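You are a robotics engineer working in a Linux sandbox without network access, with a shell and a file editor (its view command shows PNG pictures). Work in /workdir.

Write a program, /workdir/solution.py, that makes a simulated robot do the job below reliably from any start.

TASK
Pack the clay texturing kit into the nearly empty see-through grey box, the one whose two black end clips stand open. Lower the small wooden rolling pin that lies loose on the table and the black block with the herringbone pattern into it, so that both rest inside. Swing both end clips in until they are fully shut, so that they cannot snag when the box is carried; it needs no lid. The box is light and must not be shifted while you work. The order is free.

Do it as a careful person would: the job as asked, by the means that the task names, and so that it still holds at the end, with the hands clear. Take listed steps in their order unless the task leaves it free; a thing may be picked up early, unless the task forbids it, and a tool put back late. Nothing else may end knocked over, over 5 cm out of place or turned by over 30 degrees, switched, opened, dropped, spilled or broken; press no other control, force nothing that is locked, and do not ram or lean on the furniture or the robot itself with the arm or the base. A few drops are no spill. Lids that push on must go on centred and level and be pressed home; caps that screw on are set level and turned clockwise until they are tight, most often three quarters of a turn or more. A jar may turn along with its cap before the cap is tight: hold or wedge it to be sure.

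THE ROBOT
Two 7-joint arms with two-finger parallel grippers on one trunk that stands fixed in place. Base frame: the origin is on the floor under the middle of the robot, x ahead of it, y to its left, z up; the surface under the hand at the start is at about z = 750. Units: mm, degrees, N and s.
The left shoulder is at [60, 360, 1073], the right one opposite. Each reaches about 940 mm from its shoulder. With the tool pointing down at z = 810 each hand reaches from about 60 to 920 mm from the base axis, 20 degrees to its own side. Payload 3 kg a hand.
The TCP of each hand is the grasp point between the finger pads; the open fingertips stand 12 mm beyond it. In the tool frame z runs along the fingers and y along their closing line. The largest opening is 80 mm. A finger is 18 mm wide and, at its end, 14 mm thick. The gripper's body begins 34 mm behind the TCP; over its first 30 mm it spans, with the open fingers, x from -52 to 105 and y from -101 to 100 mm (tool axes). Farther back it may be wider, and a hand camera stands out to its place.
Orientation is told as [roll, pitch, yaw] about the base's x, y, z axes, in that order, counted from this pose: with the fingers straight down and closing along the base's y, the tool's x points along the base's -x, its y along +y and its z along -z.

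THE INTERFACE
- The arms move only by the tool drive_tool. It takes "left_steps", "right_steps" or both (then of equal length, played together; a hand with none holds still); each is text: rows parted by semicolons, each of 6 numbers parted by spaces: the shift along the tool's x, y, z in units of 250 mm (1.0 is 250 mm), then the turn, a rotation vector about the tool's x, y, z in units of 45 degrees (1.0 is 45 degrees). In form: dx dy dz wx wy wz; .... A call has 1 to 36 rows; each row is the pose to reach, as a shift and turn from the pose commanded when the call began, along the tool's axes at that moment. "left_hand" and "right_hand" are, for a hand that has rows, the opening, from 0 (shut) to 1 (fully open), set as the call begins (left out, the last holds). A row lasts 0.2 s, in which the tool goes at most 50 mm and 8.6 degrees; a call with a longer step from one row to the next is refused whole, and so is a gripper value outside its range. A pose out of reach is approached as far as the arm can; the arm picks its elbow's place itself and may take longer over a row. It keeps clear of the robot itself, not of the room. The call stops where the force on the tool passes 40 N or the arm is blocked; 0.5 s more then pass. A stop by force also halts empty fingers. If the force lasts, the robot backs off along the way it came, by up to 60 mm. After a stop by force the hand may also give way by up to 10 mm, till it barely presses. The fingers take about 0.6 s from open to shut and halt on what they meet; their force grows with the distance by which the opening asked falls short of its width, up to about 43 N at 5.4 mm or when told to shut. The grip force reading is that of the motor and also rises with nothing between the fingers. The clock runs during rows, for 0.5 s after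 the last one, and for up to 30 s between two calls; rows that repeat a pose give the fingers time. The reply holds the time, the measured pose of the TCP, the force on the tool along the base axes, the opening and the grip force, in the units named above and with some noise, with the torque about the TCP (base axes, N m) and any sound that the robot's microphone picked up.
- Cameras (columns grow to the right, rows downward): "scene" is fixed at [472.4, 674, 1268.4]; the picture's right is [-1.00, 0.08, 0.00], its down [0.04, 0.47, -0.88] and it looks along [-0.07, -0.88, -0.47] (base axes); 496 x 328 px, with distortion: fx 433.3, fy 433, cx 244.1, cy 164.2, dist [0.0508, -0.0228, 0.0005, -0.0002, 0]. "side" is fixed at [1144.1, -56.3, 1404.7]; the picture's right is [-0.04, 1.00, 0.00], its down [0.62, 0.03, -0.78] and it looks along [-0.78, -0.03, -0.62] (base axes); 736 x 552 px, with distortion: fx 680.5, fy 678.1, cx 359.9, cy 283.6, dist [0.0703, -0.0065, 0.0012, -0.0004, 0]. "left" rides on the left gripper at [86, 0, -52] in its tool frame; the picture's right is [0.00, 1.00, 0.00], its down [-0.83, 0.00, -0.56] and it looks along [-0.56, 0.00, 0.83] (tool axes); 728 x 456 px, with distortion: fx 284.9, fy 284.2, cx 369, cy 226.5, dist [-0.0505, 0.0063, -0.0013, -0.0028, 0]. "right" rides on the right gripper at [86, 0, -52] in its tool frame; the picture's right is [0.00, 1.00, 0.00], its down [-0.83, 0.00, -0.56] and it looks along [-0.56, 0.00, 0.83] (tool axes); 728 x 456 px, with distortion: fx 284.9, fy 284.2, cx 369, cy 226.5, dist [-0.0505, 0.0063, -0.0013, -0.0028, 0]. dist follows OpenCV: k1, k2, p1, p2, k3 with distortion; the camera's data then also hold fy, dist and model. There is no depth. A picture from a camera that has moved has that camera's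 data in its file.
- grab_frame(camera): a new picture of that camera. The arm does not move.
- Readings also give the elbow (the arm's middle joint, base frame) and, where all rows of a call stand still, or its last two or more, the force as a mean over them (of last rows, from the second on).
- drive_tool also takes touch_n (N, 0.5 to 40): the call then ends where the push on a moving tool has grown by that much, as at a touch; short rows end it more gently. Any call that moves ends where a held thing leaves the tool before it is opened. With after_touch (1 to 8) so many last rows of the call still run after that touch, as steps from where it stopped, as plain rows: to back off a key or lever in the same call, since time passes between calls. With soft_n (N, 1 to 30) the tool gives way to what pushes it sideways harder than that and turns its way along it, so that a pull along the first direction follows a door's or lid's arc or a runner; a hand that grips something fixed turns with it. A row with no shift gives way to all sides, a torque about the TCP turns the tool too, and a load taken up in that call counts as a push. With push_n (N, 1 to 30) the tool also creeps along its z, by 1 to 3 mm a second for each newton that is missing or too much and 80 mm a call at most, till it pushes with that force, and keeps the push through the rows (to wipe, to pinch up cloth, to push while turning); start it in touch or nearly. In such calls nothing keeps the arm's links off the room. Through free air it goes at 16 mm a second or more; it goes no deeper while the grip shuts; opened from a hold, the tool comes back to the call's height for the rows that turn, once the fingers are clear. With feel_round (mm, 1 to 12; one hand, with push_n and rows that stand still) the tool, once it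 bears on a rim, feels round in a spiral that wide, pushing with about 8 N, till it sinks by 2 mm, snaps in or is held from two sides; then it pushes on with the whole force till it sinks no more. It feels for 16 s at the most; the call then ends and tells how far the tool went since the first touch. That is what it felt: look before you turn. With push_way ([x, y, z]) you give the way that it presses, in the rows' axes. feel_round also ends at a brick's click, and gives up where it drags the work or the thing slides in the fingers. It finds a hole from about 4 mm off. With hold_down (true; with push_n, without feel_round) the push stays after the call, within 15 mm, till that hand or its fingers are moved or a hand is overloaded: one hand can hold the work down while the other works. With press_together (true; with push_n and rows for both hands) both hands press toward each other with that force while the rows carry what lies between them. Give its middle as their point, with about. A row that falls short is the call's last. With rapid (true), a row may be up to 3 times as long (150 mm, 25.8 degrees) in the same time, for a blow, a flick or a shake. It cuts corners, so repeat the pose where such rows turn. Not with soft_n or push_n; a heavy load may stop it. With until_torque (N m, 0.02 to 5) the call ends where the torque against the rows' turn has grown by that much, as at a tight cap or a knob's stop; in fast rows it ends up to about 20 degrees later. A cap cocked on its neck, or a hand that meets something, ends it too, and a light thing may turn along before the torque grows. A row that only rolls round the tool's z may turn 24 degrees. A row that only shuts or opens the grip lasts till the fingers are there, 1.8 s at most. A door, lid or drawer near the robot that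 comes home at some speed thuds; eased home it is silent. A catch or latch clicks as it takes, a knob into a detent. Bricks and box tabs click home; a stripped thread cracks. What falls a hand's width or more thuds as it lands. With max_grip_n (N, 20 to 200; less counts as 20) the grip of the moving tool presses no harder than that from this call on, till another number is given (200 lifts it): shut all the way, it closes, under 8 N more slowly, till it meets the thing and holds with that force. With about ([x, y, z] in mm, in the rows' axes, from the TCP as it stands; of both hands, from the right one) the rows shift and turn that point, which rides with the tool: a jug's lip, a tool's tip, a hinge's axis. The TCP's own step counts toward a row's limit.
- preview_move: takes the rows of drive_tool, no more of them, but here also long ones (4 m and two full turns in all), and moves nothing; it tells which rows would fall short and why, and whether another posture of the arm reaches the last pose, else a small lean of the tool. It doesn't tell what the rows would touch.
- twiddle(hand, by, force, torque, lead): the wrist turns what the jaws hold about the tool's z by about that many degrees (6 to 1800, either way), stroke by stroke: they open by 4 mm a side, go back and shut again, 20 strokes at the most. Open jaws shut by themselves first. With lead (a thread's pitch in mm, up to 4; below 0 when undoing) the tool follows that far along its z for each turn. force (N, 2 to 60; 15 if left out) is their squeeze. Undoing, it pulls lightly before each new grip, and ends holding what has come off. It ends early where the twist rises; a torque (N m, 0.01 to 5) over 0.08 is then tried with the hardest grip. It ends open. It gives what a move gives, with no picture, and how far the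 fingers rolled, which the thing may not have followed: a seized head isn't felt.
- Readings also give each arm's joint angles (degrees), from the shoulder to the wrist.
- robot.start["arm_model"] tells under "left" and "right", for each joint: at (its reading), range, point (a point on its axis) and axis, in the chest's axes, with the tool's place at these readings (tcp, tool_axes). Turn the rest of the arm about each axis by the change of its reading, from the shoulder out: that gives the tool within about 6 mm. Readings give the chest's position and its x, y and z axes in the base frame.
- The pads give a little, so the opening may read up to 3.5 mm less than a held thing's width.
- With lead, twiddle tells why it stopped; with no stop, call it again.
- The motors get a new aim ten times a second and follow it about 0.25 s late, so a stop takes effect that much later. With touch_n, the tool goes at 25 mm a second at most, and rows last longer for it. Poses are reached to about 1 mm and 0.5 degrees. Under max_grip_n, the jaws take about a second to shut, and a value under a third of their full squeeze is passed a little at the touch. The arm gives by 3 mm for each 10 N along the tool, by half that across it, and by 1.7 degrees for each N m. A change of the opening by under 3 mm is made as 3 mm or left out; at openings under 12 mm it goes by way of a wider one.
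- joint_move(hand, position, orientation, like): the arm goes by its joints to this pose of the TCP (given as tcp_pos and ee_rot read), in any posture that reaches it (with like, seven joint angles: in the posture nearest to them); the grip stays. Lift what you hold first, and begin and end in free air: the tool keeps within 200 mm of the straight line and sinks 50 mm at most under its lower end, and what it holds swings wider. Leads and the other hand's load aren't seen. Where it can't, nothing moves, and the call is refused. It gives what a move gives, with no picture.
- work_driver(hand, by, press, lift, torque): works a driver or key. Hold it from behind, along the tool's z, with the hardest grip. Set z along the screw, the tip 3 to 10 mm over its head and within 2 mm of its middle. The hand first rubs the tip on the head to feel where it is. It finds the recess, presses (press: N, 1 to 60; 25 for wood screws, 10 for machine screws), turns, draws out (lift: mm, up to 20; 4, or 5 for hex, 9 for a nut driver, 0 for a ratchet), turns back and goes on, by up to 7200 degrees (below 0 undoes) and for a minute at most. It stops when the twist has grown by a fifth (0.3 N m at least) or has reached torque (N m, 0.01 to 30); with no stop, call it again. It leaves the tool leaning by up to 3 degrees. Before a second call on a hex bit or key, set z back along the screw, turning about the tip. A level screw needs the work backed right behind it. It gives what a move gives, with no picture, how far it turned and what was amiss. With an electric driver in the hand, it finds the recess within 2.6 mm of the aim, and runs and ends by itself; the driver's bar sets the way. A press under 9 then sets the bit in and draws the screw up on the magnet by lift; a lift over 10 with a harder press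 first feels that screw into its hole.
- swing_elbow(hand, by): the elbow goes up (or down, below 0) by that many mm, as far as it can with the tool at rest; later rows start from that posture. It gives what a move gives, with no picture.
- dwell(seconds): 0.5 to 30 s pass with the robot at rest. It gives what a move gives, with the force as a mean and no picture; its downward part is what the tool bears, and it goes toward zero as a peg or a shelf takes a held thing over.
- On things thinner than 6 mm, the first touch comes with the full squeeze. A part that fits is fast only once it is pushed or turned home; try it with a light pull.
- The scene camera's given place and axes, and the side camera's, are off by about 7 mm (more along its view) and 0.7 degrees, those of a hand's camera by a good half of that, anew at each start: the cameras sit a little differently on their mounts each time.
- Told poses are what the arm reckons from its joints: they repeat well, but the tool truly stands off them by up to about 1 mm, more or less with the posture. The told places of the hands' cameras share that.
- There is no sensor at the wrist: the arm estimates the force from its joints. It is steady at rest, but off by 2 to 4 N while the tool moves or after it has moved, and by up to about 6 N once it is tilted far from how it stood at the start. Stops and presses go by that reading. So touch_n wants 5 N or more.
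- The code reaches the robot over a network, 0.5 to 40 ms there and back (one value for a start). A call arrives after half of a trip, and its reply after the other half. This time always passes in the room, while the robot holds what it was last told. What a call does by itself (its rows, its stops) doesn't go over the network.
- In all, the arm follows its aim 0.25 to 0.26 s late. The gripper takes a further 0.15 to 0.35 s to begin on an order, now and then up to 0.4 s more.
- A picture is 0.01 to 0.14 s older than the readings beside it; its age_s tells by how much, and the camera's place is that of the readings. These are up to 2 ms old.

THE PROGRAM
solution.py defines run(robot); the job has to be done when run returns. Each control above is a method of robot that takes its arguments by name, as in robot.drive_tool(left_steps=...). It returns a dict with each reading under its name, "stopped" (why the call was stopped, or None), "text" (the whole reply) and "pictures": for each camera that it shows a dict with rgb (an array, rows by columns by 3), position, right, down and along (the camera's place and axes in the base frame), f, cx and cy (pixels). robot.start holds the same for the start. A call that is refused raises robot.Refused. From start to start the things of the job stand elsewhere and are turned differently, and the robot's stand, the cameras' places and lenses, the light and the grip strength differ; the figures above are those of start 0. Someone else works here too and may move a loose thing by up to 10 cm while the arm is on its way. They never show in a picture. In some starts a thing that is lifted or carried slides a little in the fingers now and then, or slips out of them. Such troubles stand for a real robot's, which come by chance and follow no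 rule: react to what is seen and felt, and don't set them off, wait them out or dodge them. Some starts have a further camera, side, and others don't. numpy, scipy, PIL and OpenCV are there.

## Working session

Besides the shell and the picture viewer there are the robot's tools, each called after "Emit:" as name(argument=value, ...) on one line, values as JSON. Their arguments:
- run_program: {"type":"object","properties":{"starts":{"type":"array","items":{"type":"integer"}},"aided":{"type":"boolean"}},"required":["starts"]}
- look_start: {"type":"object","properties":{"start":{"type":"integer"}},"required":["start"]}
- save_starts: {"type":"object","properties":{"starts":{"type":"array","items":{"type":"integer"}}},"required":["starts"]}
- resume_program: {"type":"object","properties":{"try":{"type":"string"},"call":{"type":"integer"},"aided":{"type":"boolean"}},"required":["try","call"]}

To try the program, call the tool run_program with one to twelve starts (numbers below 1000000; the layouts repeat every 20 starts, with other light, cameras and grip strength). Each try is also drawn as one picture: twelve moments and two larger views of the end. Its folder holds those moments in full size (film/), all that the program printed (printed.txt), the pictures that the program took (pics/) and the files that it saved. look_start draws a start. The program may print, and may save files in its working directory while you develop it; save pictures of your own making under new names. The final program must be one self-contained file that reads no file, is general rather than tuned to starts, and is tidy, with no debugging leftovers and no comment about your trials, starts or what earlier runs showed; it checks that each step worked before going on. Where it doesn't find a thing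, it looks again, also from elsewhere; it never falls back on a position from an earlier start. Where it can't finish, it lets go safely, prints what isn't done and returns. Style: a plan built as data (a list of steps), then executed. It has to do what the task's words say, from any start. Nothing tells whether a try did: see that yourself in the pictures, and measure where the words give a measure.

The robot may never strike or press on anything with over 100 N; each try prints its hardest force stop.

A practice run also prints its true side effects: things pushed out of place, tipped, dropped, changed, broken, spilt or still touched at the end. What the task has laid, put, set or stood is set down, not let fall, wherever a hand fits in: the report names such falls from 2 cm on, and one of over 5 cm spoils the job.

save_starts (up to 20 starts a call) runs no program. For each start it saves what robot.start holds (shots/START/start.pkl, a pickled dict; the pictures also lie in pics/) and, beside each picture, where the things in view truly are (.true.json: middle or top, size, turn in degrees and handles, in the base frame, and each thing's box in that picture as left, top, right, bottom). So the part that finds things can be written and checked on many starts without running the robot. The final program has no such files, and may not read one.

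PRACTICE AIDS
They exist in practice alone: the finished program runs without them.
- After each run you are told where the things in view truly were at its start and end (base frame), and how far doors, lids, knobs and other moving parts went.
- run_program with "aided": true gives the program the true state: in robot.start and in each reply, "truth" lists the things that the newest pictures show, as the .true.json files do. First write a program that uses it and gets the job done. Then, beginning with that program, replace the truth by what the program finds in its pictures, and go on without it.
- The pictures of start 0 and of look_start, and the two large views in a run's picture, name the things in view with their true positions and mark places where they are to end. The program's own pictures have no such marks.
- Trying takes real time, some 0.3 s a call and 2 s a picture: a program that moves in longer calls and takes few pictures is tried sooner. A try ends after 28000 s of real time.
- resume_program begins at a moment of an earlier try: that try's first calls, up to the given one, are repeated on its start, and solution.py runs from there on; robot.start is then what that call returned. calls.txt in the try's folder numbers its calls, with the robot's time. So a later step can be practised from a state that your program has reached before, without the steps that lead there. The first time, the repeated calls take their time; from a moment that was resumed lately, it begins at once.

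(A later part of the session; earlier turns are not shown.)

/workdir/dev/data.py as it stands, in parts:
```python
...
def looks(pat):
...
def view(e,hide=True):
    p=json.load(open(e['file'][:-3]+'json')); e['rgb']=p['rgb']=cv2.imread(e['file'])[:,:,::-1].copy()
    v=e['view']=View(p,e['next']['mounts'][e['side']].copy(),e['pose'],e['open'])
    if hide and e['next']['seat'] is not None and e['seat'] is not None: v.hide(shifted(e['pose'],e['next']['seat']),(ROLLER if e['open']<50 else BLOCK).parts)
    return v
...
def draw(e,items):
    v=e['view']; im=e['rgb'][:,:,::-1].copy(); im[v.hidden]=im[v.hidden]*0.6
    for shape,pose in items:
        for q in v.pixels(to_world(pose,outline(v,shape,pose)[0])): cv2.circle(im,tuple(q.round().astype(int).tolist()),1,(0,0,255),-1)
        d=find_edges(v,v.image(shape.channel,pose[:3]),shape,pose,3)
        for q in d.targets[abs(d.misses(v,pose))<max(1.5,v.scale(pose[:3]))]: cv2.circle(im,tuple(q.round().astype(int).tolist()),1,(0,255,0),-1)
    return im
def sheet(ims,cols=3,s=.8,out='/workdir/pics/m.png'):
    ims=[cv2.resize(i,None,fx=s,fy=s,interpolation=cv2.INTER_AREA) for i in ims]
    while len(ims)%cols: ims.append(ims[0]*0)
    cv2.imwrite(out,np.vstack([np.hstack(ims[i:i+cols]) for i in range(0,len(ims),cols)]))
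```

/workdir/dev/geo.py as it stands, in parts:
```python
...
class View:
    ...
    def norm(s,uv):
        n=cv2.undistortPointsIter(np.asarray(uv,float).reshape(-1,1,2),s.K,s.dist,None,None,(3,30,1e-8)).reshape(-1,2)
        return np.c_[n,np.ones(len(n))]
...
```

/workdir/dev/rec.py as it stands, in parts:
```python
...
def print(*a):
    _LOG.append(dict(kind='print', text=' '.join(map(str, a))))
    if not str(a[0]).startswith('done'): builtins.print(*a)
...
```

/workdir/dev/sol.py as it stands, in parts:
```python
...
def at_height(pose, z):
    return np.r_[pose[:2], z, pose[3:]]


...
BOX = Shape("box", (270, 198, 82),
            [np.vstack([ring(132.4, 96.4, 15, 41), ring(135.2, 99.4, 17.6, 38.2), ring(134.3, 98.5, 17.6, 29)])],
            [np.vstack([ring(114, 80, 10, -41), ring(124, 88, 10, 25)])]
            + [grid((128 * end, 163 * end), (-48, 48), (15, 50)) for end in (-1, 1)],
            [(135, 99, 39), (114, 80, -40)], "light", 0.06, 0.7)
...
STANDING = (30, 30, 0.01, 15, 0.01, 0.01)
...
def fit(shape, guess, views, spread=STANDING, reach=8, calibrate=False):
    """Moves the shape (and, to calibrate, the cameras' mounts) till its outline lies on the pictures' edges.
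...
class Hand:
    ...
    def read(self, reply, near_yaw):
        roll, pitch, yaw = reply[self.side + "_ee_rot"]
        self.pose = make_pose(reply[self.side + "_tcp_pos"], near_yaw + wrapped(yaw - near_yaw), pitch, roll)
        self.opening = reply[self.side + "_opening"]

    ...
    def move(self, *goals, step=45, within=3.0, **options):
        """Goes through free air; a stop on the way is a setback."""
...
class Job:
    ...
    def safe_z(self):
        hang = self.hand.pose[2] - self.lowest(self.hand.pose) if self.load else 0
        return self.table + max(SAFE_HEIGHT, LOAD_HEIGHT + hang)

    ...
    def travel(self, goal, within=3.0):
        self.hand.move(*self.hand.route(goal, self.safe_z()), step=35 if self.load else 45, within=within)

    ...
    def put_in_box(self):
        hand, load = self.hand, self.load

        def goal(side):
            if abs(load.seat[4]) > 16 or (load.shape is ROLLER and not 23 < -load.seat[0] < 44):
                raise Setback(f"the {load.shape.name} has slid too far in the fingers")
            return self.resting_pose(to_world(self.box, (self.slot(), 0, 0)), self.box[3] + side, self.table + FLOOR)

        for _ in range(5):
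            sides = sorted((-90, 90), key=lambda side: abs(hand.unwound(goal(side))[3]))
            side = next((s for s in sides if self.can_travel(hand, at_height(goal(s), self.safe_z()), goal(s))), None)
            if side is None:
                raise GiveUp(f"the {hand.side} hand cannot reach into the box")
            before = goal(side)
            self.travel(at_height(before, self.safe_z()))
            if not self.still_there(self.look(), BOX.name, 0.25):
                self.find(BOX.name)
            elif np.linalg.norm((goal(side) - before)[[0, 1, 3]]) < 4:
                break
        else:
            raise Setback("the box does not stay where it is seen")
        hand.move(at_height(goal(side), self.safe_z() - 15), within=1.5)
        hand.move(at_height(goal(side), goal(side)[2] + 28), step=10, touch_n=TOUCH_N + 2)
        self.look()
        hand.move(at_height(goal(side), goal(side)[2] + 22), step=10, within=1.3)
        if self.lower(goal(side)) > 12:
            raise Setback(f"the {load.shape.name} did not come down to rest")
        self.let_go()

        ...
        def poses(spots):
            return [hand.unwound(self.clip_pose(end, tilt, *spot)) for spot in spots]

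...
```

Emit:
run_program(starts=[20,21,22,24,26,28,34,35,37,38,39,32], aided=true)

```text
start 20: the program ran to its end; ended at 219 s after 125 calls; force stops 0; side effects: none; picture: runs/008_start20/film.png
truly, at the start (base frame, mm): thick wooden roller middle [690.0, -175.0, 766.0], turned -90.0 degrees; spares box middle [500.0, 50.0, 791.0], turned 0.0 degrees; black pattern block middle [520.0, -250.0, 786.0], turned -90.0 degrees; spares box front clip middle [500.0, -101.0, 821.0], turned to 60.4 degrees (shut 0.0, open 120.0); spares box back clip middle [500.0, 201.0, 821.0], turned to 60.4 degrees (shut 0.0, open 120.0); black kidney rib middle [490.0, 118.0, 756.0]; kitchen scale tare button middle [668.0, 119.0, 769.0], slid to -0.0 (shut 0.0, open 2.0); kitchen scale middle [750.0, 180.0, 759.0], turned -86.0 degrees; leopard spotted pot middle [747.0, -537.0, 845.0], turned -90.0 degrees
truly, at the end (base frame, mm): thick wooden roller middle [500.0, 58.0, 770.0], turned 0.0 degrees; spares box middle [500.0, 50.0, 791.0], turned 0.0 degrees; black pattern block middle [500.0, -5.0, 790.0], turned 0.0 degrees; spares box front clip middle [500.0, -88.0, 829.0], turned to 0.0 degrees (shut 0.0, open 120.0); spares box back clip middle [500.0, 188.0, 829.0], turned to 0.0 degrees (shut 0.0, open 120.0); rubber stamp middle [670.0, 430.0, 789.0], turned -90.0 degrees; leopard spotted pot middle [747.0, -537.0, 845.0], turned -90.0 degrees
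truly, parts that move: spares box front clip turns from 0 (shut) to 120 (open) degrees: 60.4 at the start, 0 to 60.4 on the way, 0 at the end; spares box back clip turns from 0 (shut) to 120 (open) degrees: 60.4 at the start, 0 to 60.5 on the way, 0 at the end; kitchen scale tare button slides from 0 (shut) to 2 (open) mm: -0 at the start, -0 to -0 on the way, -0 at the end; lilac turntable turns from 0 (shut) to 360 (open) degrees: -0 at the start, -0 to -0 on the way, -0 at the end
trying again: the block is no longer where it was seen

start 21: the program ran to its end; ended at 215 s after 129 calls; force stops 0; side effects: none; picture: runs/008_start21/film.png
truly, at the start (base frame, mm): thick wooden roller middle [840.0, -175.0, 766.0], turned -90.0 degrees; spares box middle [650.0, 50.0, 791.0], turned 0.0 degrees; black pattern block middle [670.0, -250.0, 786.0], turned -90.0 degrees; spares box front clip middle [650.0, -101.0, 821.0], turned to 60.4 degrees (shut 0.0, open 120.0); spares box back clip middle [650.0, 201.0, 821.0], turned to 60.4 degrees (shut 0.0, open 120.0); black kidney rib middle [640.0, 118.0, 756.0]; kitchen scale tare button middle [818.0, 119.0, 769.0], slid to -0.0 (shut 0.0, open 2.0); rubber stamp middle [820.0, 430.0, 789.0], turned -90.0 degrees
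truly, at the end (base frame, mm): thick wooden roller middle [650.0, 59.0, 770.0], turned 1.0 degrees; spares box middle [650.0, 50.0, 791.0], turned 0.0 degrees; black pattern block middle [650.0, -6.0, 790.0], turned -180.0 degrees; spares box front clip middle [650.0, -88.0, 829.0], turned to 0.0 degrees (shut 0.0, open 120.0); spares box back clip middle [650.0, 188.0, 829.0], turned to 0.0 degrees (shut 0.0, open 120.0)
truly, parts that move: spares box front clip turns from 0 (shut) to 120 (open) degrees: 60.4 at the start, 0 to 60.4 on the way, 0 at the end; spares box back clip turns from 0 (shut) to 120 (open) degrees: 60.4 at the start, 0 to 60.5 on the way, 0 at the end; kitchen scale tare button slides from 0 (shut) to 2 (open) mm: -0 at the start, -0 to -0 on the way, -0 at the end; lilac turntable turns from 0 (shut) to 360 (open) degrees: -0 at the start, -0 to -0 on the way, -0 at the end
trying again: the block is no longer where it was seen

start 22: the program ran to its end; ended at 227 s after 133 calls; force stops 0; side effects: none; picture: runs/008_start22/film.png
truly, at the start (base frame, mm): thick wooden roller middle [790.0, -225.0, 766.0], turned -90.0 degrees; spares box middle [600.0, 0.0, 791.0], turned 0.0 degrees; black pattern block middle [620.0, -300.0, 786.0], turned -90.0 degrees; spares box front clip middle [600.0, -151.0, 821.0], turned to 60.4 degrees (shut 0.0, open 120.0); spares box back clip middle [600.0, 151.0, 821.0], turned to 60.4 degrees (shut 0.0, open 120.0); black kidney rib middle [590.0, 68.0, 756.0]; kitchen scale tare button middle [768.0, 69.0, 769.0], slid to -0.0 (shut 0.0, open 2.0)
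truly, at the end (base frame, mm): thick wooden roller middle [601.0, 11.0, 770.0], turned 1.0 degrees; spares box middle [600.0, 0.0, 791.0], turned 0.0 degrees; black pattern block middle [599.0, -55.0, 790.0], turned -180.0 degrees; spares box front clip middle [600.0, -138.0, 829.0], turned to 0.0 degrees (shut 0.0, open 120.0); spares box back clip middle [600.0, 138.0, 829.0], turned to 0.0 degrees (shut 0.0, open 120.0)
truly, parts that move: spares box front clip turns from 0 (shut) to 120 (open) degrees: 60.4 at the start, 0 to 60.4 on the way, 0 at the end; spares box back clip turns from 0 (shut) to 120 (open) degrees: 60.4 at the start, 0 to 60.5 on the way, 0 at the end; kitchen scale tare button slides from 0 (shut) to 2 (open) mm: -0 at the start, -0 to -0 on the way, -0 at the end; lilac turntable turns from 0 (shut) to 360 (open) degrees: -0 at the start, -0 to -0 on the way, -0 at the end
trying again: the right hand was stopped: stopped in row 7 (right hand): the held thing left the tool; the commanded pose is now the measured one

start 24: the program ran to its end; ended at 205 s after 119 calls; force stops 0; side effects: none; picture: runs/008_start24/film.png
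truly, at the start (base frame, mm): thick wooden roller middle [640.0, -175.0, 766.0], turned -90.0 degrees; spares box middle [450.0, 50.0, 791.0], turned 0.0 degrees; black pattern block middle [470.0, -250.0, 786.0], turned -90.0 degrees; spares box front clip middle [450.0, -101.0, 821.0], turned to 60.4 degrees (shut 0.0, open 120.0); spares box back clip middle [450.0, 201.0, 821.0], turned to 60.4 degrees (shut 0.0, open 120.0); leopard spotted pot middle [697.0, -537.0, 845.0], turned -90.0 degrees; kitchen scale middle [700.0, 180.0, 759.0], turned -86.0 degrees; kitchen scale tare button middle [618.0, 119.0, 769.0], slid to -0.0 (shut 0.0, open 2.0); black paint cup middle [800.0, -230.0, 778.0], turned -90.0 degrees; lilac turntable middle [689.0, -554.0, 782.0], turned to -0.0 degrees (shut 0.0, open 360.0); wooden stirring stick middle [650.0, 60.0, 754.0], turned 0.0 degrees; banding wheel middle [689.0, -554.0, 761.0], turned -90.0 degrees; mixing cup middle [770.0, -30.0, 778.0], turned -90.0 degrees; rubber stamp middle [620.0, 430.0, 789.0], turned -90.0 degrees; black kidney rib middle [440.0, 118.0, 756.0]
truly, at the end (base frame, mm): thick wooden roller middle [451.0, 60.0, 770.0], turned 0.0 degrees; spares box middle [450.0, 50.0, 791.0], turned 0.0 degrees; black pattern block middle [449.0, -5.0, 790.0], turned -180.0 degrees; spares box front clip middle [450.0, -88.0, 829.0], turned to 0.0 degrees (shut 0.0, open 120.0); spares box back clip middle [450.0, 188.0, 829.0], turned to 0.0 degrees (shut 0.0, open 120.0); rubber stamp middle [620.0, 430.0, 789.0], turned -90.0 degrees; leopard spotted pot middle [697.0, -537.0, 845.0], turned -90.0 degrees; lilac turntable middle [689.0, -554.0, 782.0], turned to -0.0 degrees (shut 0.0, open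 360.0); black kidney rib middle [440.0, 118.0, 756.0]
truly, parts that move: spares box front clip turns from 0 (shut) to 120 (open) degrees: 60.4 at the start, 0 to 60.4 on the way, 0 at the end; spares box back clip turns from 0 (shut) to 120 (open) degrees: 60.4 at the start, 0 to 60.5 on the way, 0 at the end; kitchen scale tare button slides from 0 (shut) to 2 (open) mm: -0 at the start, -0 to -0 on the way, -0 at the end; lilac turntable turns from 0 (shut) to 360 (open) degrees: -0 at the start, -0 to -0 on the way, -0 at the end

start 26: the program ran to its end; ended at 210 s after 125 calls; force stops 0; side effects: none; picture: runs/008_start26/film.png
truly, at the start (base frame, mm): thick wooden roller middle [790.0, -275.0, 766.0], turned -90.0 degrees; spares box middle [600.0, -50.0, 791.0], turned 0.0 degrees; black pattern block middle [620.0, -350.0, 786.0], turned -90.0 degrees; spares box front clip middle [600.0, -201.0, 821.0], turned to 60.4 degrees (shut 0.0, open 120.0); spares box back clip middle [600.0, 101.0, 821.0], turned to 60.4 degrees (shut 0.0, open 120.0); black kidney rib middle [590.0, 18.0, 756.0]; kitchen scale tare button middle [768.0, 19.0, 769.0], slid to -0.0 (shut 0.0, open 2.0)
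truly, at the end (base frame, mm): thick wooden roller middle [600.0, -40.0, 770.0], turned 0.0 degrees; spares box middle [600.0, -50.0, 791.0], turned 0.0 degrees; black pattern block middle [600.0, -105.0, 790.0], turned 180.0 degrees; spares box front clip middle [600.0, -188.0, 829.0], turned to 0.0 degrees (shut 0.0, open 120.0); spares box back clip middle [600.0, 88.0, 829.0], turned to 0.0 degrees (shut 0.0, open 120.0)
truly, parts that move: spares box front clip turns from 0 (shut) to 120 (open) degrees: 60.4 at the start, 0 to 60.4 on the way, 0 at the end; spares box back clip turns from 0 (shut) to 120 (open) degrees: 60.4 at the start, 0 to 60.5 on the way, 0 at the end; kitchen scale tare button slides from 0 (shut) to 2 (open) mm: -0 at the start, -0 to -0 on the way, -0 at the end; lilac turntable turns from 0 (shut) to 360 (open) degrees: -0 at the start, -0 to -0 on the way, -0 at the end

start 28: the program ran to its end; ended at 215 s after 145 calls; force stops 0; side effects: none; picture: runs/008_start28/film.png
truly, at the start (base frame, mm): thick wooden roller middle [790.0, -75.0, 766.0], turned -90.0 degrees; spares box middle [600.0, 150.0, 791.0], turned 0.0 degrees; black pattern block middle [620.0, -150.0, 786.0], turned -90.0 degrees; spares box front clip middle [600.0, -1.0, 821.0], turned to 60.4 degrees (shut 0.0, open 120.0); spares box back clip middle [600.0, 301.0, 821.0], turned to 60.4 degrees (shut 0.0, open 120.0); black kidney rib middle [590.0, 218.0, 756.0]; kitchen scale tare button middle [768.0, 219.0, 769.0], slid to -0.0 (shut 0.0, open 2.0); rubber stamp middle [770.0, 530.0, 789.0], turned -90.0 degrees; kitchen scale middle [850.0, 280.0, 759.0], turned -86.0 degrees; wooden stirring stick middle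 [800.0, 160.0, 754.0], turned 0.0 degrees; leopard spotted pot middle [847.0, -437.0, 845.0], turned -90.0 degrees
truly, at the end (base frame, mm): thick wooden roller middle [600.0, 159.0, 770.0], turned 1.0 degrees; spares box middle [600.0, 150.0, 791.0], turned 0.0 degrees; black pattern block middle [599.0, 94.0, 790.0], turned 180.0 degrees; spares box front clip middle [600.0, 12.0, 829.0], turned to 0.0 degrees (shut 0.0, open 120.0); spares box back clip middle [600.0, 288.0, 829.0], turned to 0.0 degrees (shut 0.0, open 120.0); blank tile middle [550.0, -600.0, 754.0], turned -90.0 degrees; black kidney rib middle [590.0, 218.0, 756.0]
truly, parts that move: spares box front clip turns from 0 (shut) to 120 (open) degrees: 60.4 at the start, 0 to 60.4 on the way, 0 at the end; spares box back clip turns from 0 (shut) to 120 (open) degrees: 60.4 at the start, 0 to 60.6 on the way, 0 at the end; kitchen scale tare button slides from 0 (shut) to 2 (open) mm: -0 at the start, -0 to -0 on the way, -0 at the end; lilac turntable turns from 0 (shut) to 360 (open) degrees: -0 at the start, -0 to -0 on the way, -0 at the end

start 34: the program ran to its end; ended at 202 s after 118 calls; force stops 0; side effects: none; picture: runs/008_start34/film.png
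truly, at the start (base frame, mm): thick wooden roller middle [790.0, -225.0, 766.0], turned -90.0 degrees; spares box middle [600.0, 0.0, 791.0], turned 0.0 degrees; black pattern block middle [620.0, -300.0, 786.0], turned -90.0 degrees; spares box front clip middle [600.0, -151.0, 821.0], turned to 60.4 degrees (shut 0.0, open 120.0); spares box back clip middle [600.0, 151.0, 821.0], turned to 60.4 degrees (shut 0.0, open 120.0); black kidney rib middle [590.0, 68.0, 756.0]; kitchen scale tare button middle [768.0, 69.0, 769.0], slid to -0.0 (shut 0.0, open 2.0)
truly, at the end (base frame, mm): thick wooden roller middle [601.0, 10.0, 770.0], turned 0.0 degrees; spares box middle [600.0, 0.0, 791.0], turned 0.0 degrees; black pattern block middle [599.0, -55.0, 790.0], turned -180.0 degrees; spares box front clip middle [600.0, -138.0, 829.0], turned to 0.0 degrees (shut 0.0, open 120.0); spares box back clip middle [600.0, 138.0, 829.0], turned to 0.0 degrees (shut 0.0, open 120.0)
truly, parts that move: spares box front clip turns from 0 (shut) to 120 (open) degrees: 60.4 at the start, 0 to 60.4 on the way, 0 at the end; spares box back clip turns from 0 (shut) to 120 (open) degrees: 60.4 at the start, 0 to 60.5 on the way, 0 at the end; kitchen scale tare button slides from 0 (shut) to 2 (open) mm: -0 at the start, -0 to -0 on the way, -0 at the end; lilac turntable turns from 0 (shut) to 360 (open) degrees: -0 at the start, -0 to -0 on the way, -0 at the end

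start 35: the program ran to its end; ended at 220 s after 130 calls; force stops 0; side effects: none; picture: runs/008_start35/film.png
truly, at the start (base frame, mm): thick wooden roller middle [690.0, -225.0, 766.0], turned -90.0 degrees; spares box middle [500.0, 0.0, 791.0], turned 0.0 degrees; black pattern block middle [520.0, -300.0, 786.0], turned -90.0 degrees; spares box front clip middle [500.0, -151.0, 821.0], turned to 60.4 degrees (shut 0.0, open 120.0); spares box back clip middle [500.0, 151.0, 821.0], turned to 60.4 degrees (shut 0.0, open 120.0); kitchen scale tare button middle [668.0, 69.0, 769.0], slid to -0.0 (shut 0.0, open 2.0); black kidney rib middle [490.0, 68.0, 756.0]; kitchen scale middle [750.0, 130.0, 759.0], turned -86.0 degrees; wooden stirring stick middle [700.0, 10.0, 754.0], turned 0.0 degrees; rubber stamp middle [670.0, 380.0, 789.0], turned -90.0 degrees
truly, at the end (base frame, mm): thick wooden roller middle [501.0, 9.0, 770.0], turned -179.0 degrees; spares box middle [500.0, 0.0, 791.0], turned 0.0 degrees; black pattern block middle [499.0, -55.0, 790.0], turned 0.0 degrees; spares box front clip middle [500.0, -138.0, 829.0], turned to 0.0 degrees (shut 0.0, open 120.0); spares box back clip middle [500.0, 138.0, 829.0], turned to 0.0 degrees (shut 0.0, open 120.0); rubber stamp middle [670.0, 380.0, 789.0], turned -90.0 degrees
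truly, parts that move: spares box front clip turns from 0 (shut) to 120 (open) degrees: 60.4 at the start, 0 to 60.4 on the way, 0 at the end; spares box back clip turns from 0 (shut) to 120 (open) degrees: 60.4 at the start, 0 to 60.5 on the way, 0 at the end; kitchen scale tare button slides from 0 (shut) to 2 (open) mm: -0 at the start, -0 to -0 on the way, -0 at the end; lilac turntable turns from 0 (shut) to 360 (open) degrees: -0 at the start, -0 to -0 on the way, -0 at the end
trying again: the block is no longer where it was seen

start 37: the program ran to its end; ended at 228 s after 135 calls; force stops 0; side effects: none; picture: runs/008_start37/film.png
truly, at the start (base frame, mm): thick wooden roller middle [690.0, -175.0, 766.0], turned -90.0 degrees; spares box middle [500.0, 50.0, 791.0], turned 0.0 degrees; black pattern block middle [520.0, -250.0, 786.0], turned -90.0 degrees; spares box front clip middle [500.0, -101.0, 821.0], turned to 60.4 degrees (shut 0.0, open 120.0); spares box back clip middle [500.0, 201.0, 821.0], turned to 60.4 degrees (shut 0.0, open 120.0); black kidney rib middle [490.0, 118.0, 756.0]; kitchen scale tare button middle [668.0, 119.0, 769.0], slid to -0.0 (shut 0.0, open 2.0); kitchen scale middle [750.0, 180.0, 759.0], turned -86.0 degrees; wooden stirring stick middle [700.0, 60.0, 754.0], turned 0.0 degrees; rubber stamp middle [670.0, 430.0, 789.0], turned -90.0 degrees
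truly, at the end (base frame, mm): thick wooden roller middle [500.0, 61.0, 770.0], turned 0.0 degrees; spares box middle [500.0, 50.0, 791.0], turned 0.0 degrees; black pattern block middle [499.0, -5.0, 790.0], turned 180.0 degrees; spares box front clip middle [500.0, -88.0, 829.0], turned to 0.0 degrees (shut 0.0, open 120.0); spares box back clip middle [500.0, 188.0, 829.0], turned to 0.0 degrees (shut 0.0, open 120.0); rubber stamp middle [670.0, 430.0, 789.0], turned -90.0 degrees; leopard spotted pot middle [747.0, -537.0, 845.0], turned -90.0 degrees
truly, parts that move: spares box front clip turns from 0 (shut) to 120 (open) degrees: 60.4 at the start, 0 to 60.4 on the way, 0 at the end; spares box back clip turns from 0 (shut) to 120 (open) degrees: 60.4 at the start, 0 to 60.5 on the way, 0 at the end; kitchen scale tare button slides from 0 (shut) to 2 (open) mm: -0 at the start, -0 to -0 on the way, -0 at the end; lilac turntable turns from 0 (shut) to 360 (open) degrees: -0 at the start, -0 to -0 on the way, -0 at the end
trying again: the right hand was stopped: stopped in row 4 (right hand): the held thing left the tool; the commanded pose is now the measured one

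start 38: the program ran to its end; ended at 207 s after 121 calls; force stops 0; side effects: none; picture: runs/008_start38/film.png
truly, at the start (base frame, mm): thick wooden roller middle [840.0, -275.0, 766.0], turned -90.0 degrees; spares box middle [650.0, -50.0, 791.0], turned 0.0 degrees; black pattern block middle [670.0, -350.0, 786.0], turned -90.0 degrees; spares box front clip middle [650.0, -201.0, 821.0], turned to 60.4 degrees (shut 0.0, open 120.0); spares box back clip middle [650.0, 101.0, 821.0], turned to 60.4 degrees (shut 0.0, open 120.0); black kidney rib middle [640.0, 18.0, 756.0]; kitchen scale tare button middle [818.0, 19.0, 769.0], slid to -0.0 (shut 0.0, open 2.0); kitchen scale middle [900.0, 80.0, 759.0], turned -86.0 degrees; wooden stirring stick middle [850.0, -40.0, 754.0], turned 0.0 degrees; rubber stamp middle [820.0, 330.0, 789.0], turned -90.0 degrees
truly, at the end (base frame, mm): thick wooden roller middle [649.0, -41.0, 770.0], turned 0.0 degrees; spares box middle [650.0, -50.0, 791.0], turned 0.0 degrees; black pattern block middle [650.0, -105.0, 790.0], turned -180.0 degrees; spares box front clip middle [650.0, -188.0, 829.0], turned to 0.0 degrees (shut 0.0, open 120.0); spares box back clip middle [650.0, 88.0, 829.0], turned to 0.0 degrees (shut 0.0, open 120.0)
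truly, parts that move: spares box front clip turns from 0 (shut) to 120 (open) degrees: 60.4 at the start, 0 to 60.4 on the way, 0 at the end; spares box back clip turns from 0 (shut) to 120 (open) degrees: 60.4 at the start, 0 to 60.6 on the way, 0 at the end; kitchen scale tare button slides from 0 (shut) to 2 (open) mm: -0 at the start, -0 to -0 on the way, -0 at the end; lilac turntable turns from 0 (shut) to 360 (open) degrees: -0 at the start, -0 to -0 on the way, -0 at the end

start 39: the program ran to its end; ended at 223 s after 131 calls; force stops 0; side effects: none; picture: runs/008_start39/film.png
truly, at the start (base frame, mm): thick wooden roller middle [790.0, -175.0, 766.0], turned -90.0 degrees; spares box middle [600.0, 50.0, 791.0], turned 0.0 degrees; black pattern block middle [620.0, -250.0, 786.0], turned -90.0 degrees; spares box front clip middle [600.0, -101.0, 821.0], turned to 60.4 degrees (shut 0.0, open 120.0); spares box back clip middle [600.0, 201.0, 821.0], turned to 60.4 degrees (shut 0.0, open 120.0); black kidney rib middle [590.0, 118.0, 756.0]; kitchen scale tare button middle [768.0, 119.0, 769.0], slid to -0.0 (shut 0.0, open 2.0); rubber stamp middle [770.0, 430.0, 789.0], turned -90.0 degrees; leopard spotted pot middle [847.0, -537.0, 845.0], turned -90.0 degrees
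truly, at the end (base frame, mm): thick wooden roller middle [601.0, 60.0, 770.0], turned -1.0 degrees; spares box middle [600.0, 50.0, 791.0], turned 0.0 degrees; black pattern block middle [600.0, -6.0, 790.0], turned 0.0 degrees; spares box front clip middle [600.0, -88.0, 829.0], turned to 0.0 degrees (shut 0.0, open 120.0); spares box back clip middle [600.0, 188.0, 829.0], turned to 0.0 degrees (shut 0.0, open 120.0)
truly, parts that move: spares box front clip turns from 0 (shut) to 120 (open) degrees: 60.4 at the start, 0 to 60.4 on the way, 0 at the end; spares box back clip turns from 0 (shut) to 120 (open) degrees: 60.4 at the start, 0 to 60.5 on the way, 0 at the end; kitchen scale tare button slides from 0 (shut) to 2 (open) mm: -0 at the start, -0 to -0 on the way, -0 at the end; lilac turntable turns from 0 (shut) to 360 (open) degrees: -0 at the start, -0 to -0 on the way, -0 at the end
trying again: the block is no longer where it was seen

start 32: the program ran to its end; ended at 259 s after 171 calls; force stops 0; side effects: none; picture: runs/008_start32/film.png
truly, at the start (base frame, mm): thick wooden roller middle [790.0, -75.0, 766.0], turned -90.0 degrees; spares box middle [600.0, 150.0, 791.0], turned 0.0 degrees; black pattern block middle [620.0, -150.0, 786.0], turned -90.0 degrees; spares box front clip middle [600.0, -1.0, 821.0], turned to 60.4 degrees (shut 0.0, open 120.0); spares box back clip middle [600.0, 301.0, 821.0], turned to 60.4 degrees (shut 0.0, open 120.0); black kidney rib middle [590.0, 218.0, 756.0]; leopard spotted pot middle [847.0, -437.0, 845.0], turned -90.0 degrees
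truly, at the end (base frame, mm): thick wooden roller middle [601.0, 158.0, 770.0], turned 0.0 degrees; spares box middle [600.0, 150.0, 791.0], turned 0.0 degrees; black pattern block middle [600.0, 95.0, 790.0], turned -180.0 degrees; spares box front clip middle [600.0, 12.0, 829.0], turned to 0.0 degrees (shut 0.0, open 120.0); spares box back clip middle [600.0, 288.0, 829.0], turned to 0.0 degrees (shut 0.0, open 120.0); blank tile middle [550.0, -600.0, 754.0], turned -90.0 degrees; black kidney rib middle [590.0, 218.0, 756.0]
truly, parts that move: spares box front clip turns from 0 (shut) to 120 (open) degrees: 60.4 at the start, 0 to 60.4 on the way, 0 at the end; spares box back clip turns from 0 (shut) to 120 (open) degrees: 60.4 at the start, 0 to 60.5 on the way, 0 at the end; kitchen scale tare button slides from 0 (shut) to 2 (open) mm: -0 at the start, -0 to -0 on the way, -0 at the end; lilac turntable turns from 0 (shut) to 360 (open) degrees: -0 at the start, -0 to -0 on the way, -0 at the end
trying again: the box does not stay where it is seen
```

```bash
cd /workdir/dev; for s in 20 21 35 39; do echo == $s; T=1 python lv.py 008_start$s | grep -B2 -A4 'trying' | grep look | cut -c1-260; done; for s in 22 37; do echo == $s;  T=1 python lv.py 008_start$s | grep -B5 -A3 'trying' | cut -c1-250; done
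```

```text
== 20
52    look r pick_up/measure Tblock [ 463. -255.  786.  -89.] t0 | Trolli [501.  59. 770.   0.] t0 
56    look r find rolli [-1.4 -1.2  2.9 -0.3] 1.00/1.00 | block [-0.5  1.6 -3.  -0.5] 1.00/1.00 | box [-0.4  1.   0.5 -0.1] 0.78/0.74 | Tblock [ 429. -258.  786.  -89.] t0 | Trolli [501.  59. 770.   0.] t0 
== 21
56    look r pick_up/measure Tblock [ 754. -213.  786.  -89.] t0 | Trolli [650.  59. 770.   1.] t0 
60    look r find rolli [ 0.3 -0.1  1.7 -0.4] 1.00/1.00 | block [ 0.7  1.  -3.4 -0.7] 0.97/1.00 | box [ 0.9  0.9 -0.4 -0.3] 0.73/0.81 | Tblock [ 754. -213.  786.  -89.] t0 | Trolli [650.  59. 770.   1.] t0 
== 35
54    look r pick_up/measure Tblock [ 446. -326.  786.  -90.] t0 | Trolli [ 501.    9.  770. -179.] t0 
58    look r find rolli [-1.8 -3.6  3.5 -0.3] 0.91/1.00 | block [-0.4 -2.4 -3.4  0.4] 1.00/1.00 | box [-1.1 -1.4  0.  -0.1] 0.82/0.79 | Tblock [ 446. -326.  786.  -90.] t0 | Trolli [ 501.    9.  770. -179.] t0 
== 39
57    look r pick_up/measure Tblock [ 710. -245.  786.  -90.] t0 | Trolli [601.  60. 770.  -1.] t0 
61    look r find rolli [-1.5 -3.3  2.8  0.1] 0.97/1.00 | block [-0.7 -1.5 -2.8  0.4] 0.99/1.00 | box [-1.2 -1.1  0.4 -0.2] 0.78/0.79 | Tblock [ 710. -245.  786.  -90.] t0 | Trolli [601.  60. 770.  -1.] t0 
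== 22
56    look r pick_up/measure block [-0.9  4.5 -0.7  0.1] 0.92/0.55 | Tblock [ 620. -300.  786.  -90.] t0 | Trolli [601.  11. 770.   1.] t0 
57 96s r pick_up/grip [ 619.7 -297.2  807.4   90.     0.2   -0.1] o70 [0 1 1]  
58 97s r pick_up/rise_to/move [ 619.5 -296.9  822.7   90.     0.2   -0.1] o70 [-1  1 -6]  
59    look r pick_up Tblock [ 620. -300.  801.  -90.] t0 | Trolli [601.  11. 770.   1.] t0 seat [  1.4   0.1 -22.2   0.4]
60 99s r pick_up/rise_to/move [ 619.4 -297.   925.    90.     0.3   -0.1] o52 [ 0  1 -4] stopped in row 7 (right hand): the held thing left the tool; 
   >> trying again: the right hand was stopped: stopped in row 7 (right hand): the held thing left the tool; the com
61 100s r withdraw/rise_to/move [ 619.2 -297.2  930.    90.     0.3    0. ] o0 [ 0  1 -2]  
63 104s r find/go_and_see/travel/move [ 611.6 -295.9 1051.8    0.1   10.2    0. ] o0 [-1  2 -1]  
64    look r find rolli [-1.   1.   1.1 -0.4] 0.95/1.00 | block [-0.4  2.1 -2.3  0.2] 0.79/1.00 | box [-0.7  2.4 -0.3 -0.1] 0.79/0.77 | Tblock [ 628. -302.  786. -103.] t0 | Trolli [601.  11. 770.   1.] t0 
== 37
56    look r pick_up/measure block [1.4 0.  0.5 0. ] 0.99/0.59 | Tblock [ 520. -250.  786.  -90.] t0 | Trolli [500.  61. 770.   0.] t0 
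57 95s r pick_up/grip [ 520.6 -250.7  808.2   90.1   -0.3    0.1] o70 [1 2 4]  
58 97s r pick_up/rise_to/move [ 520.8 -250.7  823.3   90.1   -0.2    0.1] o70 [ 2  0 -4]  
59    look r pick_up Tblock [ 521. -250.  801.  -90.] t0 | Trolli [500.  61. 770.   0.] t0 seat [  0.6  -1.3 -22.3   0.5]
60 98s r pick_up/rise_to/move [ 520.5 -250.9  880.    90.    -0.2   -0.1] o0 [2 2 0] stopped in row 4 (right hand): the held thing left the tool; 
   >> trying again: the right hand was stopped: stopped in row 4 (right hand): the held thing left the tool; the com
61 100s r withdraw/rise_to/move [ 519.7 -251.2  931.3   90.1   -0.1   -0.1] o0 [2 2 0]  
63 104s r find/go_and_see/travel/move [ 514.5 -250.3 1053.8   -0.2    9.9    0.1] o0 [4 1 0]  
64    look r find rolli [-0.9  0.1  1.   0.2] 1.00/1.00 | block [ 0.7 -1.1 -1.7  0.1] 0.75/1.00 | box [-0.4 -1.3  1.  -0.1] 0.76/0.71 | Tblock [ 521. -250.  786.  -90.] t0 | Trolli [500.  61. 770.   0.] t0 
```

```bash
cd /workdir/dev; python lv.py 008_start32 | grep -B22 -A3 'trying' | cut -c1-200; echo; python lv.py 008_start28 | cut -c1-150 | grep -v "^[0-9]* [0-9]*s" | head -70
```

```text
32    look r pick_up  seat [-30.9  -0.3  -2.6  -0.2]
33 47s r pick_up/rise_to/move [ 789.1 -106.6  930.4  -90.2    0.1    0. ] o31 [0 0 1]  
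35 51s r put_in_box/travel/move [628.9 158.8 930.4   0.    0.3   0.1] o31 [0 0 0]  
36    look r put_in_box  seat [-32.9  -0.2  -2.9   0.1]
38 53s r put_in_box/find/go_and_see/travel/move [ 590.4  148.3 1052.5    0.4    9.8   -0.1] o31 [2 0 1]  
39    look r put_in_box/find box [-1.7 -1.7  0.2  0. ] 0.96/0.46 seat [-32.9  -0.4  -3.3   0. ]
41 56s r put_in_box/travel/move [630.7 158.6 930.3  -0.1   0.2   0.1] o31 [1 0 0]  
42    look r put_in_box  seat [-32.9  -0.6  -3.    0.1]
44 58s r put_in_box/find/go_and_see/travel/move [ 590.4  148.8 1052.4    0.     9.9   -0.1] o31 [ 1  0 -1]  
45    look r put_in_box/find box [-1.4 -1.9  0.2  0.1] 0.96/0.46 seat [-32.7  -0.6  -2.9  -0. ]
47 60s r put_in_box/travel/move [631.8 158.6 930.8   0.4   0.1   0.1] o31 [0 0 1]  
48    look r put_in_box  seat [-32.8  -0.5  -3.    0.1]
50 62s r put_in_box/find/go_and_see/travel/move [ 590.6  148.4 1052.8   -0.1   10.2    0. ] o31 [ 0 -1  0]  
51    look r put_in_box/find box [-1.5 -1.9  0.2  0.1] 0.96/0.47 seat [-32.8  -0.5  -3.2  -0. ]
53 64s r put_in_box/travel/move [631.2 158.6 930.   -0.2  -0.1   0. ] o31 [ 1 -1  0]  
54    look r put_in_box  seat [-32.8  -0.3  -2.7   0.1]
56 66s r put_in_box/find/go_and_see/travel/move [ 590.2  148.2 1052.9    0.3    9.8   -0.1] o31 [0 0 2]  
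57    look r put_in_box/find box [-1.5 -1.7  0.2  0.1] 0.96/0.47 seat [-32.6  -0.5  -3.    0. ]
59 69s r put_in_box/travel/move [631.5 157.9 930.6  -0.2   0.4   0. ] o31 [1 0 1]  
60    look r put_in_box  seat [-32.9  -0.1  -2.8   0. ]
62 71s r put_in_box/find/go_and_see/travel/move [ 589.9  149.  1052.8    0.1    9.8   -0.1] o31 [0 0 0]  
63    look r put_in_box/find box [-1.7 -1.8  0.2  0.1] 0.96/0.47 seat [-32.7  -0.5  -3.1   0.1]
   >> trying again: the box does not stay where it is seen
64 77s r withdraw/travel/move [ 789.9 -108.6  798.8  -90.1    0.     0.3] o31 [0 0 0]  
65 80s r withdraw/lower [ 790.2 -108.7  768.8  -90.2    0.1    0. ] o31 [ 0 -1  6]  
66 83s r withdraw/let_go/set_opening [ 790.1 -108.7  768.8  -90.1    0.1   -0.2] o46 [1 0 1]  

4    look r measure_box/find rolli [-2.8 -1.9  0.2  0.3] 1.00/1.00 | block [-3.1 -3.7 -0.9  0.5] 0.72/1.00 | box [-4.1 -1.3  4.5 -0.1] 0.83/1.00 
5 r measure_box/calibrate/go_and_see/can_travel SHORT row 2, 3, 4 (row 2: the arm is stretched; short by 11.0 mm and 2.0 degrees; no clear posture rea
6 r measure_box/calibrate/go_and_see/can_travel SHORT row 2, 3 (row 2: the arm is stretched; short by 7.0 mm and 1.0 degrees; no clear posture reaches
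7 r measure_box/calibrate/go_and_see/can_travel SHORT row 2, 3 (row 2: the arm is stretched; short by 8.0 mm and 1.0 degrees; no clear posture reaches
10    look r measure_box/calibrate  
13    look r measure_box/calibrate  
16    look r measure_box/calibrate box [ 0.3 -1.5  0.5  0.2] 0.86/0.96 
   >> done: find and measure the box
17 r find/go_and_see/can_travel SHORT row 5, 6, 7, 8 (row 5: the arm is stretched; short by 35.0 mm and 16.0 degrees; no clear posture reaches the las
21    look r find rolli [-1.2 -1.6  1.   0.4] 1.00/1.00 
25    look r pick_up/measure rolli [ 0.7 -1.1  0.9  0.1] 1.00/0.84 
27    look r pick_up/measure rolli [ 1.1 -1.1  0.5  0.1] 0.99/0.78 
29    look r pick_up/measure rolli [ 1.1 -1.   0.8  0. ] 0.94/0.61 
32    look r pick_up  seat [-31.9   0.5  -2.    0.2]
36    look r put_in_box  seat [-32.2  -1.2  -2.2   0.4]
39    look r put_in_box/find box [ 0.6 -1.5  0.5  0.1] 0.96/0.42 seat [-31.9  -1.2  -2.2   0.4]
42    look r put_in_box  seat [-32.2  -1.   -2.2   0.5]
45    look r put_in_box/find box [ 0.6 -1.8  0.5  0.1] 0.96/0.41 seat [-32.   -1.4  -2.4   0.5]
48    look r put_in_box  seat [-32.2  -1.   -2.3   0.4]
51    look r put_in_box/find box [ 0.5 -1.7  0.5  0.1] 0.96/0.42 seat [-32.1  -1.   -2.2   0.4]
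54    look r put_in_box box [ 0.4 -2.4  0.5  0.3] 0.77/0.28 seat [-32.3  -1.3  -2.4   0.4]
57    look r put_in_box  seat [-31.9  -1.1  -2.2   0.3]
64    look r find rolli [ 0.1 -2.1 -0.7  0.1] 1.00/1.00 | block [ 1.2 -3.7 -0.5  0.6] 0.82/1.00 | box [ 0.5 -1.9  0.5  0.1] 0.94/1.00 
   >> done: lay the rolling pin in the box
67    look r find rolli [-1.2 -3.   1.3  0.3] 0.96/1.00 | block [ 0.6 -1.7 -2.2 -0. ] 0.74/1.00 | box [-0.4 -2.3  0.5  0. ] 0.76/0.70 
71    look r pick_up/measure block [ 0.4 -0.7 -0.8  0. ] 0.95/1.00 
73    look r pick_up/measure block [ 0.1 -0.9  0.3  0.1] 0.91/1.00 
75    look r pick_up/measure block [ 0.3 -0.2  0.1 -0. ] 0.98/0.63 
78    look r pick_up  seat [  0.6  -0.3 -22.3   0.5]
82    look r put_in_box  seat [  2.1  -0.7 -22.4   0.4]
85    look r put_in_box/find box [ 0.4 -1.8  0.5  0.1] 1.00/0.56 seat [  2.6  -0.9 -22.2   0.1]
88    look r put_in_box box [ 0.6 -1.4  0.5  0.1] 0.98/0.37 seat [  2.3  -0.8 -22.6   0.4]
91    look r put_in_box  seat [  2.3  -0.6 -22.5   0.3]
98    look r find rolli [ 0.  -1.  -1.6  0.3] 1.00/1.00 | block [ 7.4 -1.3 -3.2 -0.6] 0.64/1.00 | box [ 0.2 -1.7  0.5  0.1] 0.91/1.00 
   >> done: set the block in the box
102    look r shut_clip box [-0.2 -2.1  0.5  0.1] 0.85/0.64 
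113    look r shut_clip box [-0.  -1.9  0.5  0. ] 0.86/0.65 
   >> done: shut the clip at the block's end
118    look l shut_clip/make_ready/calibrate  
121    look l shut_clip/make_ready/calibrate  
124    look l shut_clip/make_ready/calibrate  
127    look l shut_clip/make_ready/calibrate box [-0.9 -1.8 -0.4  0. ] 0.95/0.92 
131    look l shut_clip box [-0.8 -2.4 -0.4  0.2] 0.91/0.67 
138    look l shut_clip box [-0.8 -2.2 -0.4  0.3] 0.90/0.66 
   >> done: shut the clip at the other end
141    look l find rolli [-1.6 -1.5 -2.6  0.1] 1.00/1.00 | block [ 6.5 -9.5 -6.3  0.4] 0.47/1.00 | box [-1.1 -1.8 -0.4 -0. ] 0.92/1.00 
   >> done: see that the rolling pin is still inside
144    look l find rolli [-1.5 -0.9 -2.6  0.2] 1.00/1.00 | block [  5.1  -1.2 -10.6  -0.7] 0.65/1.00 | box [-1.  -1.7 -0.4 -0. ] 0.91/1.00 
   >> done: see that the block is still inside
   >> done: take the hands away
```

```bash
cd /workdir/dev; cat > t10.py <<'EOF'
from data import *
ims=[]
for pat,n in (('008_start32',36),('008_start28',36),('008_start28',82),('008_start34',None)):
    es=[e for e in looks(pat) if (e['n']==n or (n is None and 'put_in_box' in e['stack']))]
    e=es[0]; v=view(e); g=e['known']['box'][0]
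    for reach in (6,16):
        s=fit(BOX,g,[v],STANDING,reach); print(pat,e['n'],s.match,s.share,s.pose-g)
    ims.append(draw(e,[(BOX,s.pose)]))
sheet(ims,2,.9)
EOF
python t10.py
```

```text
008_start32 36 0.6804123711340206 0.31596091205211724 [ 0.22 -0.36  0.    0.11  0.    0.  ]
008_start32 36 0.6907216494845361 0.31596091205211724 [ 0.19 -0.33  0.    0.12  0.    0.  ]
008_start28 36 0.6704545454545454 0.2875816993464052 [ 0.82 -0.89  0.    0.06 -0.   -0.  ]
008_start28 36 0.6741573033707865 0.2908496732026144 [ 0.81 -0.75  0.    0.06  0.   -0.  ]
008_start28 82 1.0 0.2 [ 1.49  1.03  0.   -0.04  0.    0.  ]
008_start28 82 1.0 0.2 [ 1.49  1.03  0.   -0.05  0.    0.  ]
008_start34 35 0.8571428571428571 0.31921824104234525 [ 1.05 -0.78  0.   -0.17  0.    0.  ]
008_start34 35 0.8571428571428571 0.31921824104234525 [ 1.05 -0.77  0.   -0.17  0.    0.  ]
```

View /workdir/pics/m.png

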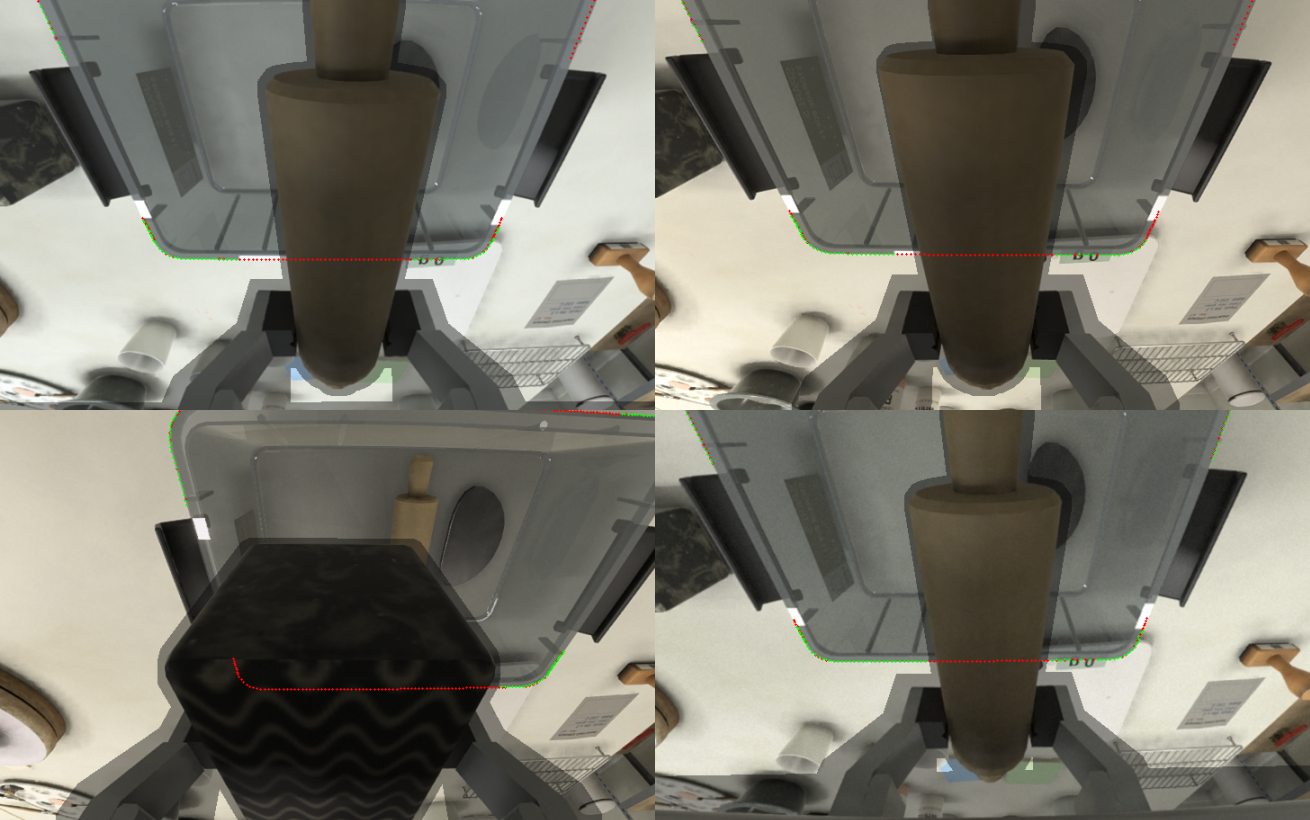

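```bash
cd /workdir/dev; python - <<'EOF'
s=open('sol.py').read()
def rep(a,b,n=1):
    global s
    assert s.count(a)==n,(a,s.count(a))
    s=s.replace(a,b)
rep('''            elif np.linalg.norm((goal(side) - before)[[0, 1, 3]]) < 4:
''','''            if np.linalg.norm((goal(side) - before)[[0, 1, 3]]) < 4:
''')
rep('''        hand.move(at_height(goal(side), self.safe_z() - 15), within=1.5)
''','''        self.travel(at_height(goal(side), self.safe_z() - 15), within=1.5)
''')
open('sol.py','w').write(s)
EOF
cat > drop.py <<'EOF'


# ---- practice only: forced drops, chosen by the box's true place
_SCEN = SCENARIOS
_drive = Hand.drive
_state = dict(done=0)
def _dropping(self, poses, **options):
    f = sys._getframe(1); stack = []; job = None
    while f:
        stack.append(f.f_code.co_name)
        if isinstance(f.f_locals.get('self'), Job): job = f.f_locals['self']
        f = f.f_back
    if job and job.load and not _state['done']:
        box = next(t for t in self.robot.start['truth'] if t['name'] == 'spares box')['centre']
        name, where, part = _SCEN[(round(box[0]), round(box[1]))]
        if job.load.shape.name == name and where(stack, self.pose, poses[-1]):
            _state['done'] = 1
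            k = max(1, int(len(poses) * part))
            _drive(self, poses[:k])
            _drive(self, [self.pose] * 3, **{self.side + '_hand': 1})
            reply = _drive(self, [self.pose] * 4, **{self.side + '_hand': 0})
            print('forced drop of', name, 'at', self.pose.round())
            reply['stopped'] = 'the held thing left the tool'
            return reply
    return _drive(self, poses, **options)
Hand.drive = _dropping
EOF
cat > mkdrop.sh <<'EOF'
#!/bin/sh
cd /workdir/dev
( cat sol.py rec.py; cat scen.py; cat drop.py ) > ../solution.py && python -m py_compile ../solution.py
EOF
cat > scen.py <<'EOF'

_lift = lambda st, a, b: 'pick_up' in st and b[2] - a[2] > 60
_carry = lambda st, a, b: 'put_in_box' in st and np.linalg.norm((b - a)[:2]) > 100
_down = lambda st, a, b: 'put_in_box' in st and a[2] - b[2] > 50
SCENARIOS = {(500, 50): ('rolling pin', _lift, 0.6), (650, 50): ('rolling pin', _carry, 0.4), (600, 0): ('rolling pin', _down, 0.2),
             (450, 50): ('block', _down, 0.2), (600, -50): ('block', _carry, 0.5), (600, 150): ('block', _carry, 0.62),
             (500, 0): ('rolling pin', _carry, 0.75), (650, -50): ('block', _carry, 0.75)}
EOF
sh mkdrop.sh
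```

```text
(no output)
```

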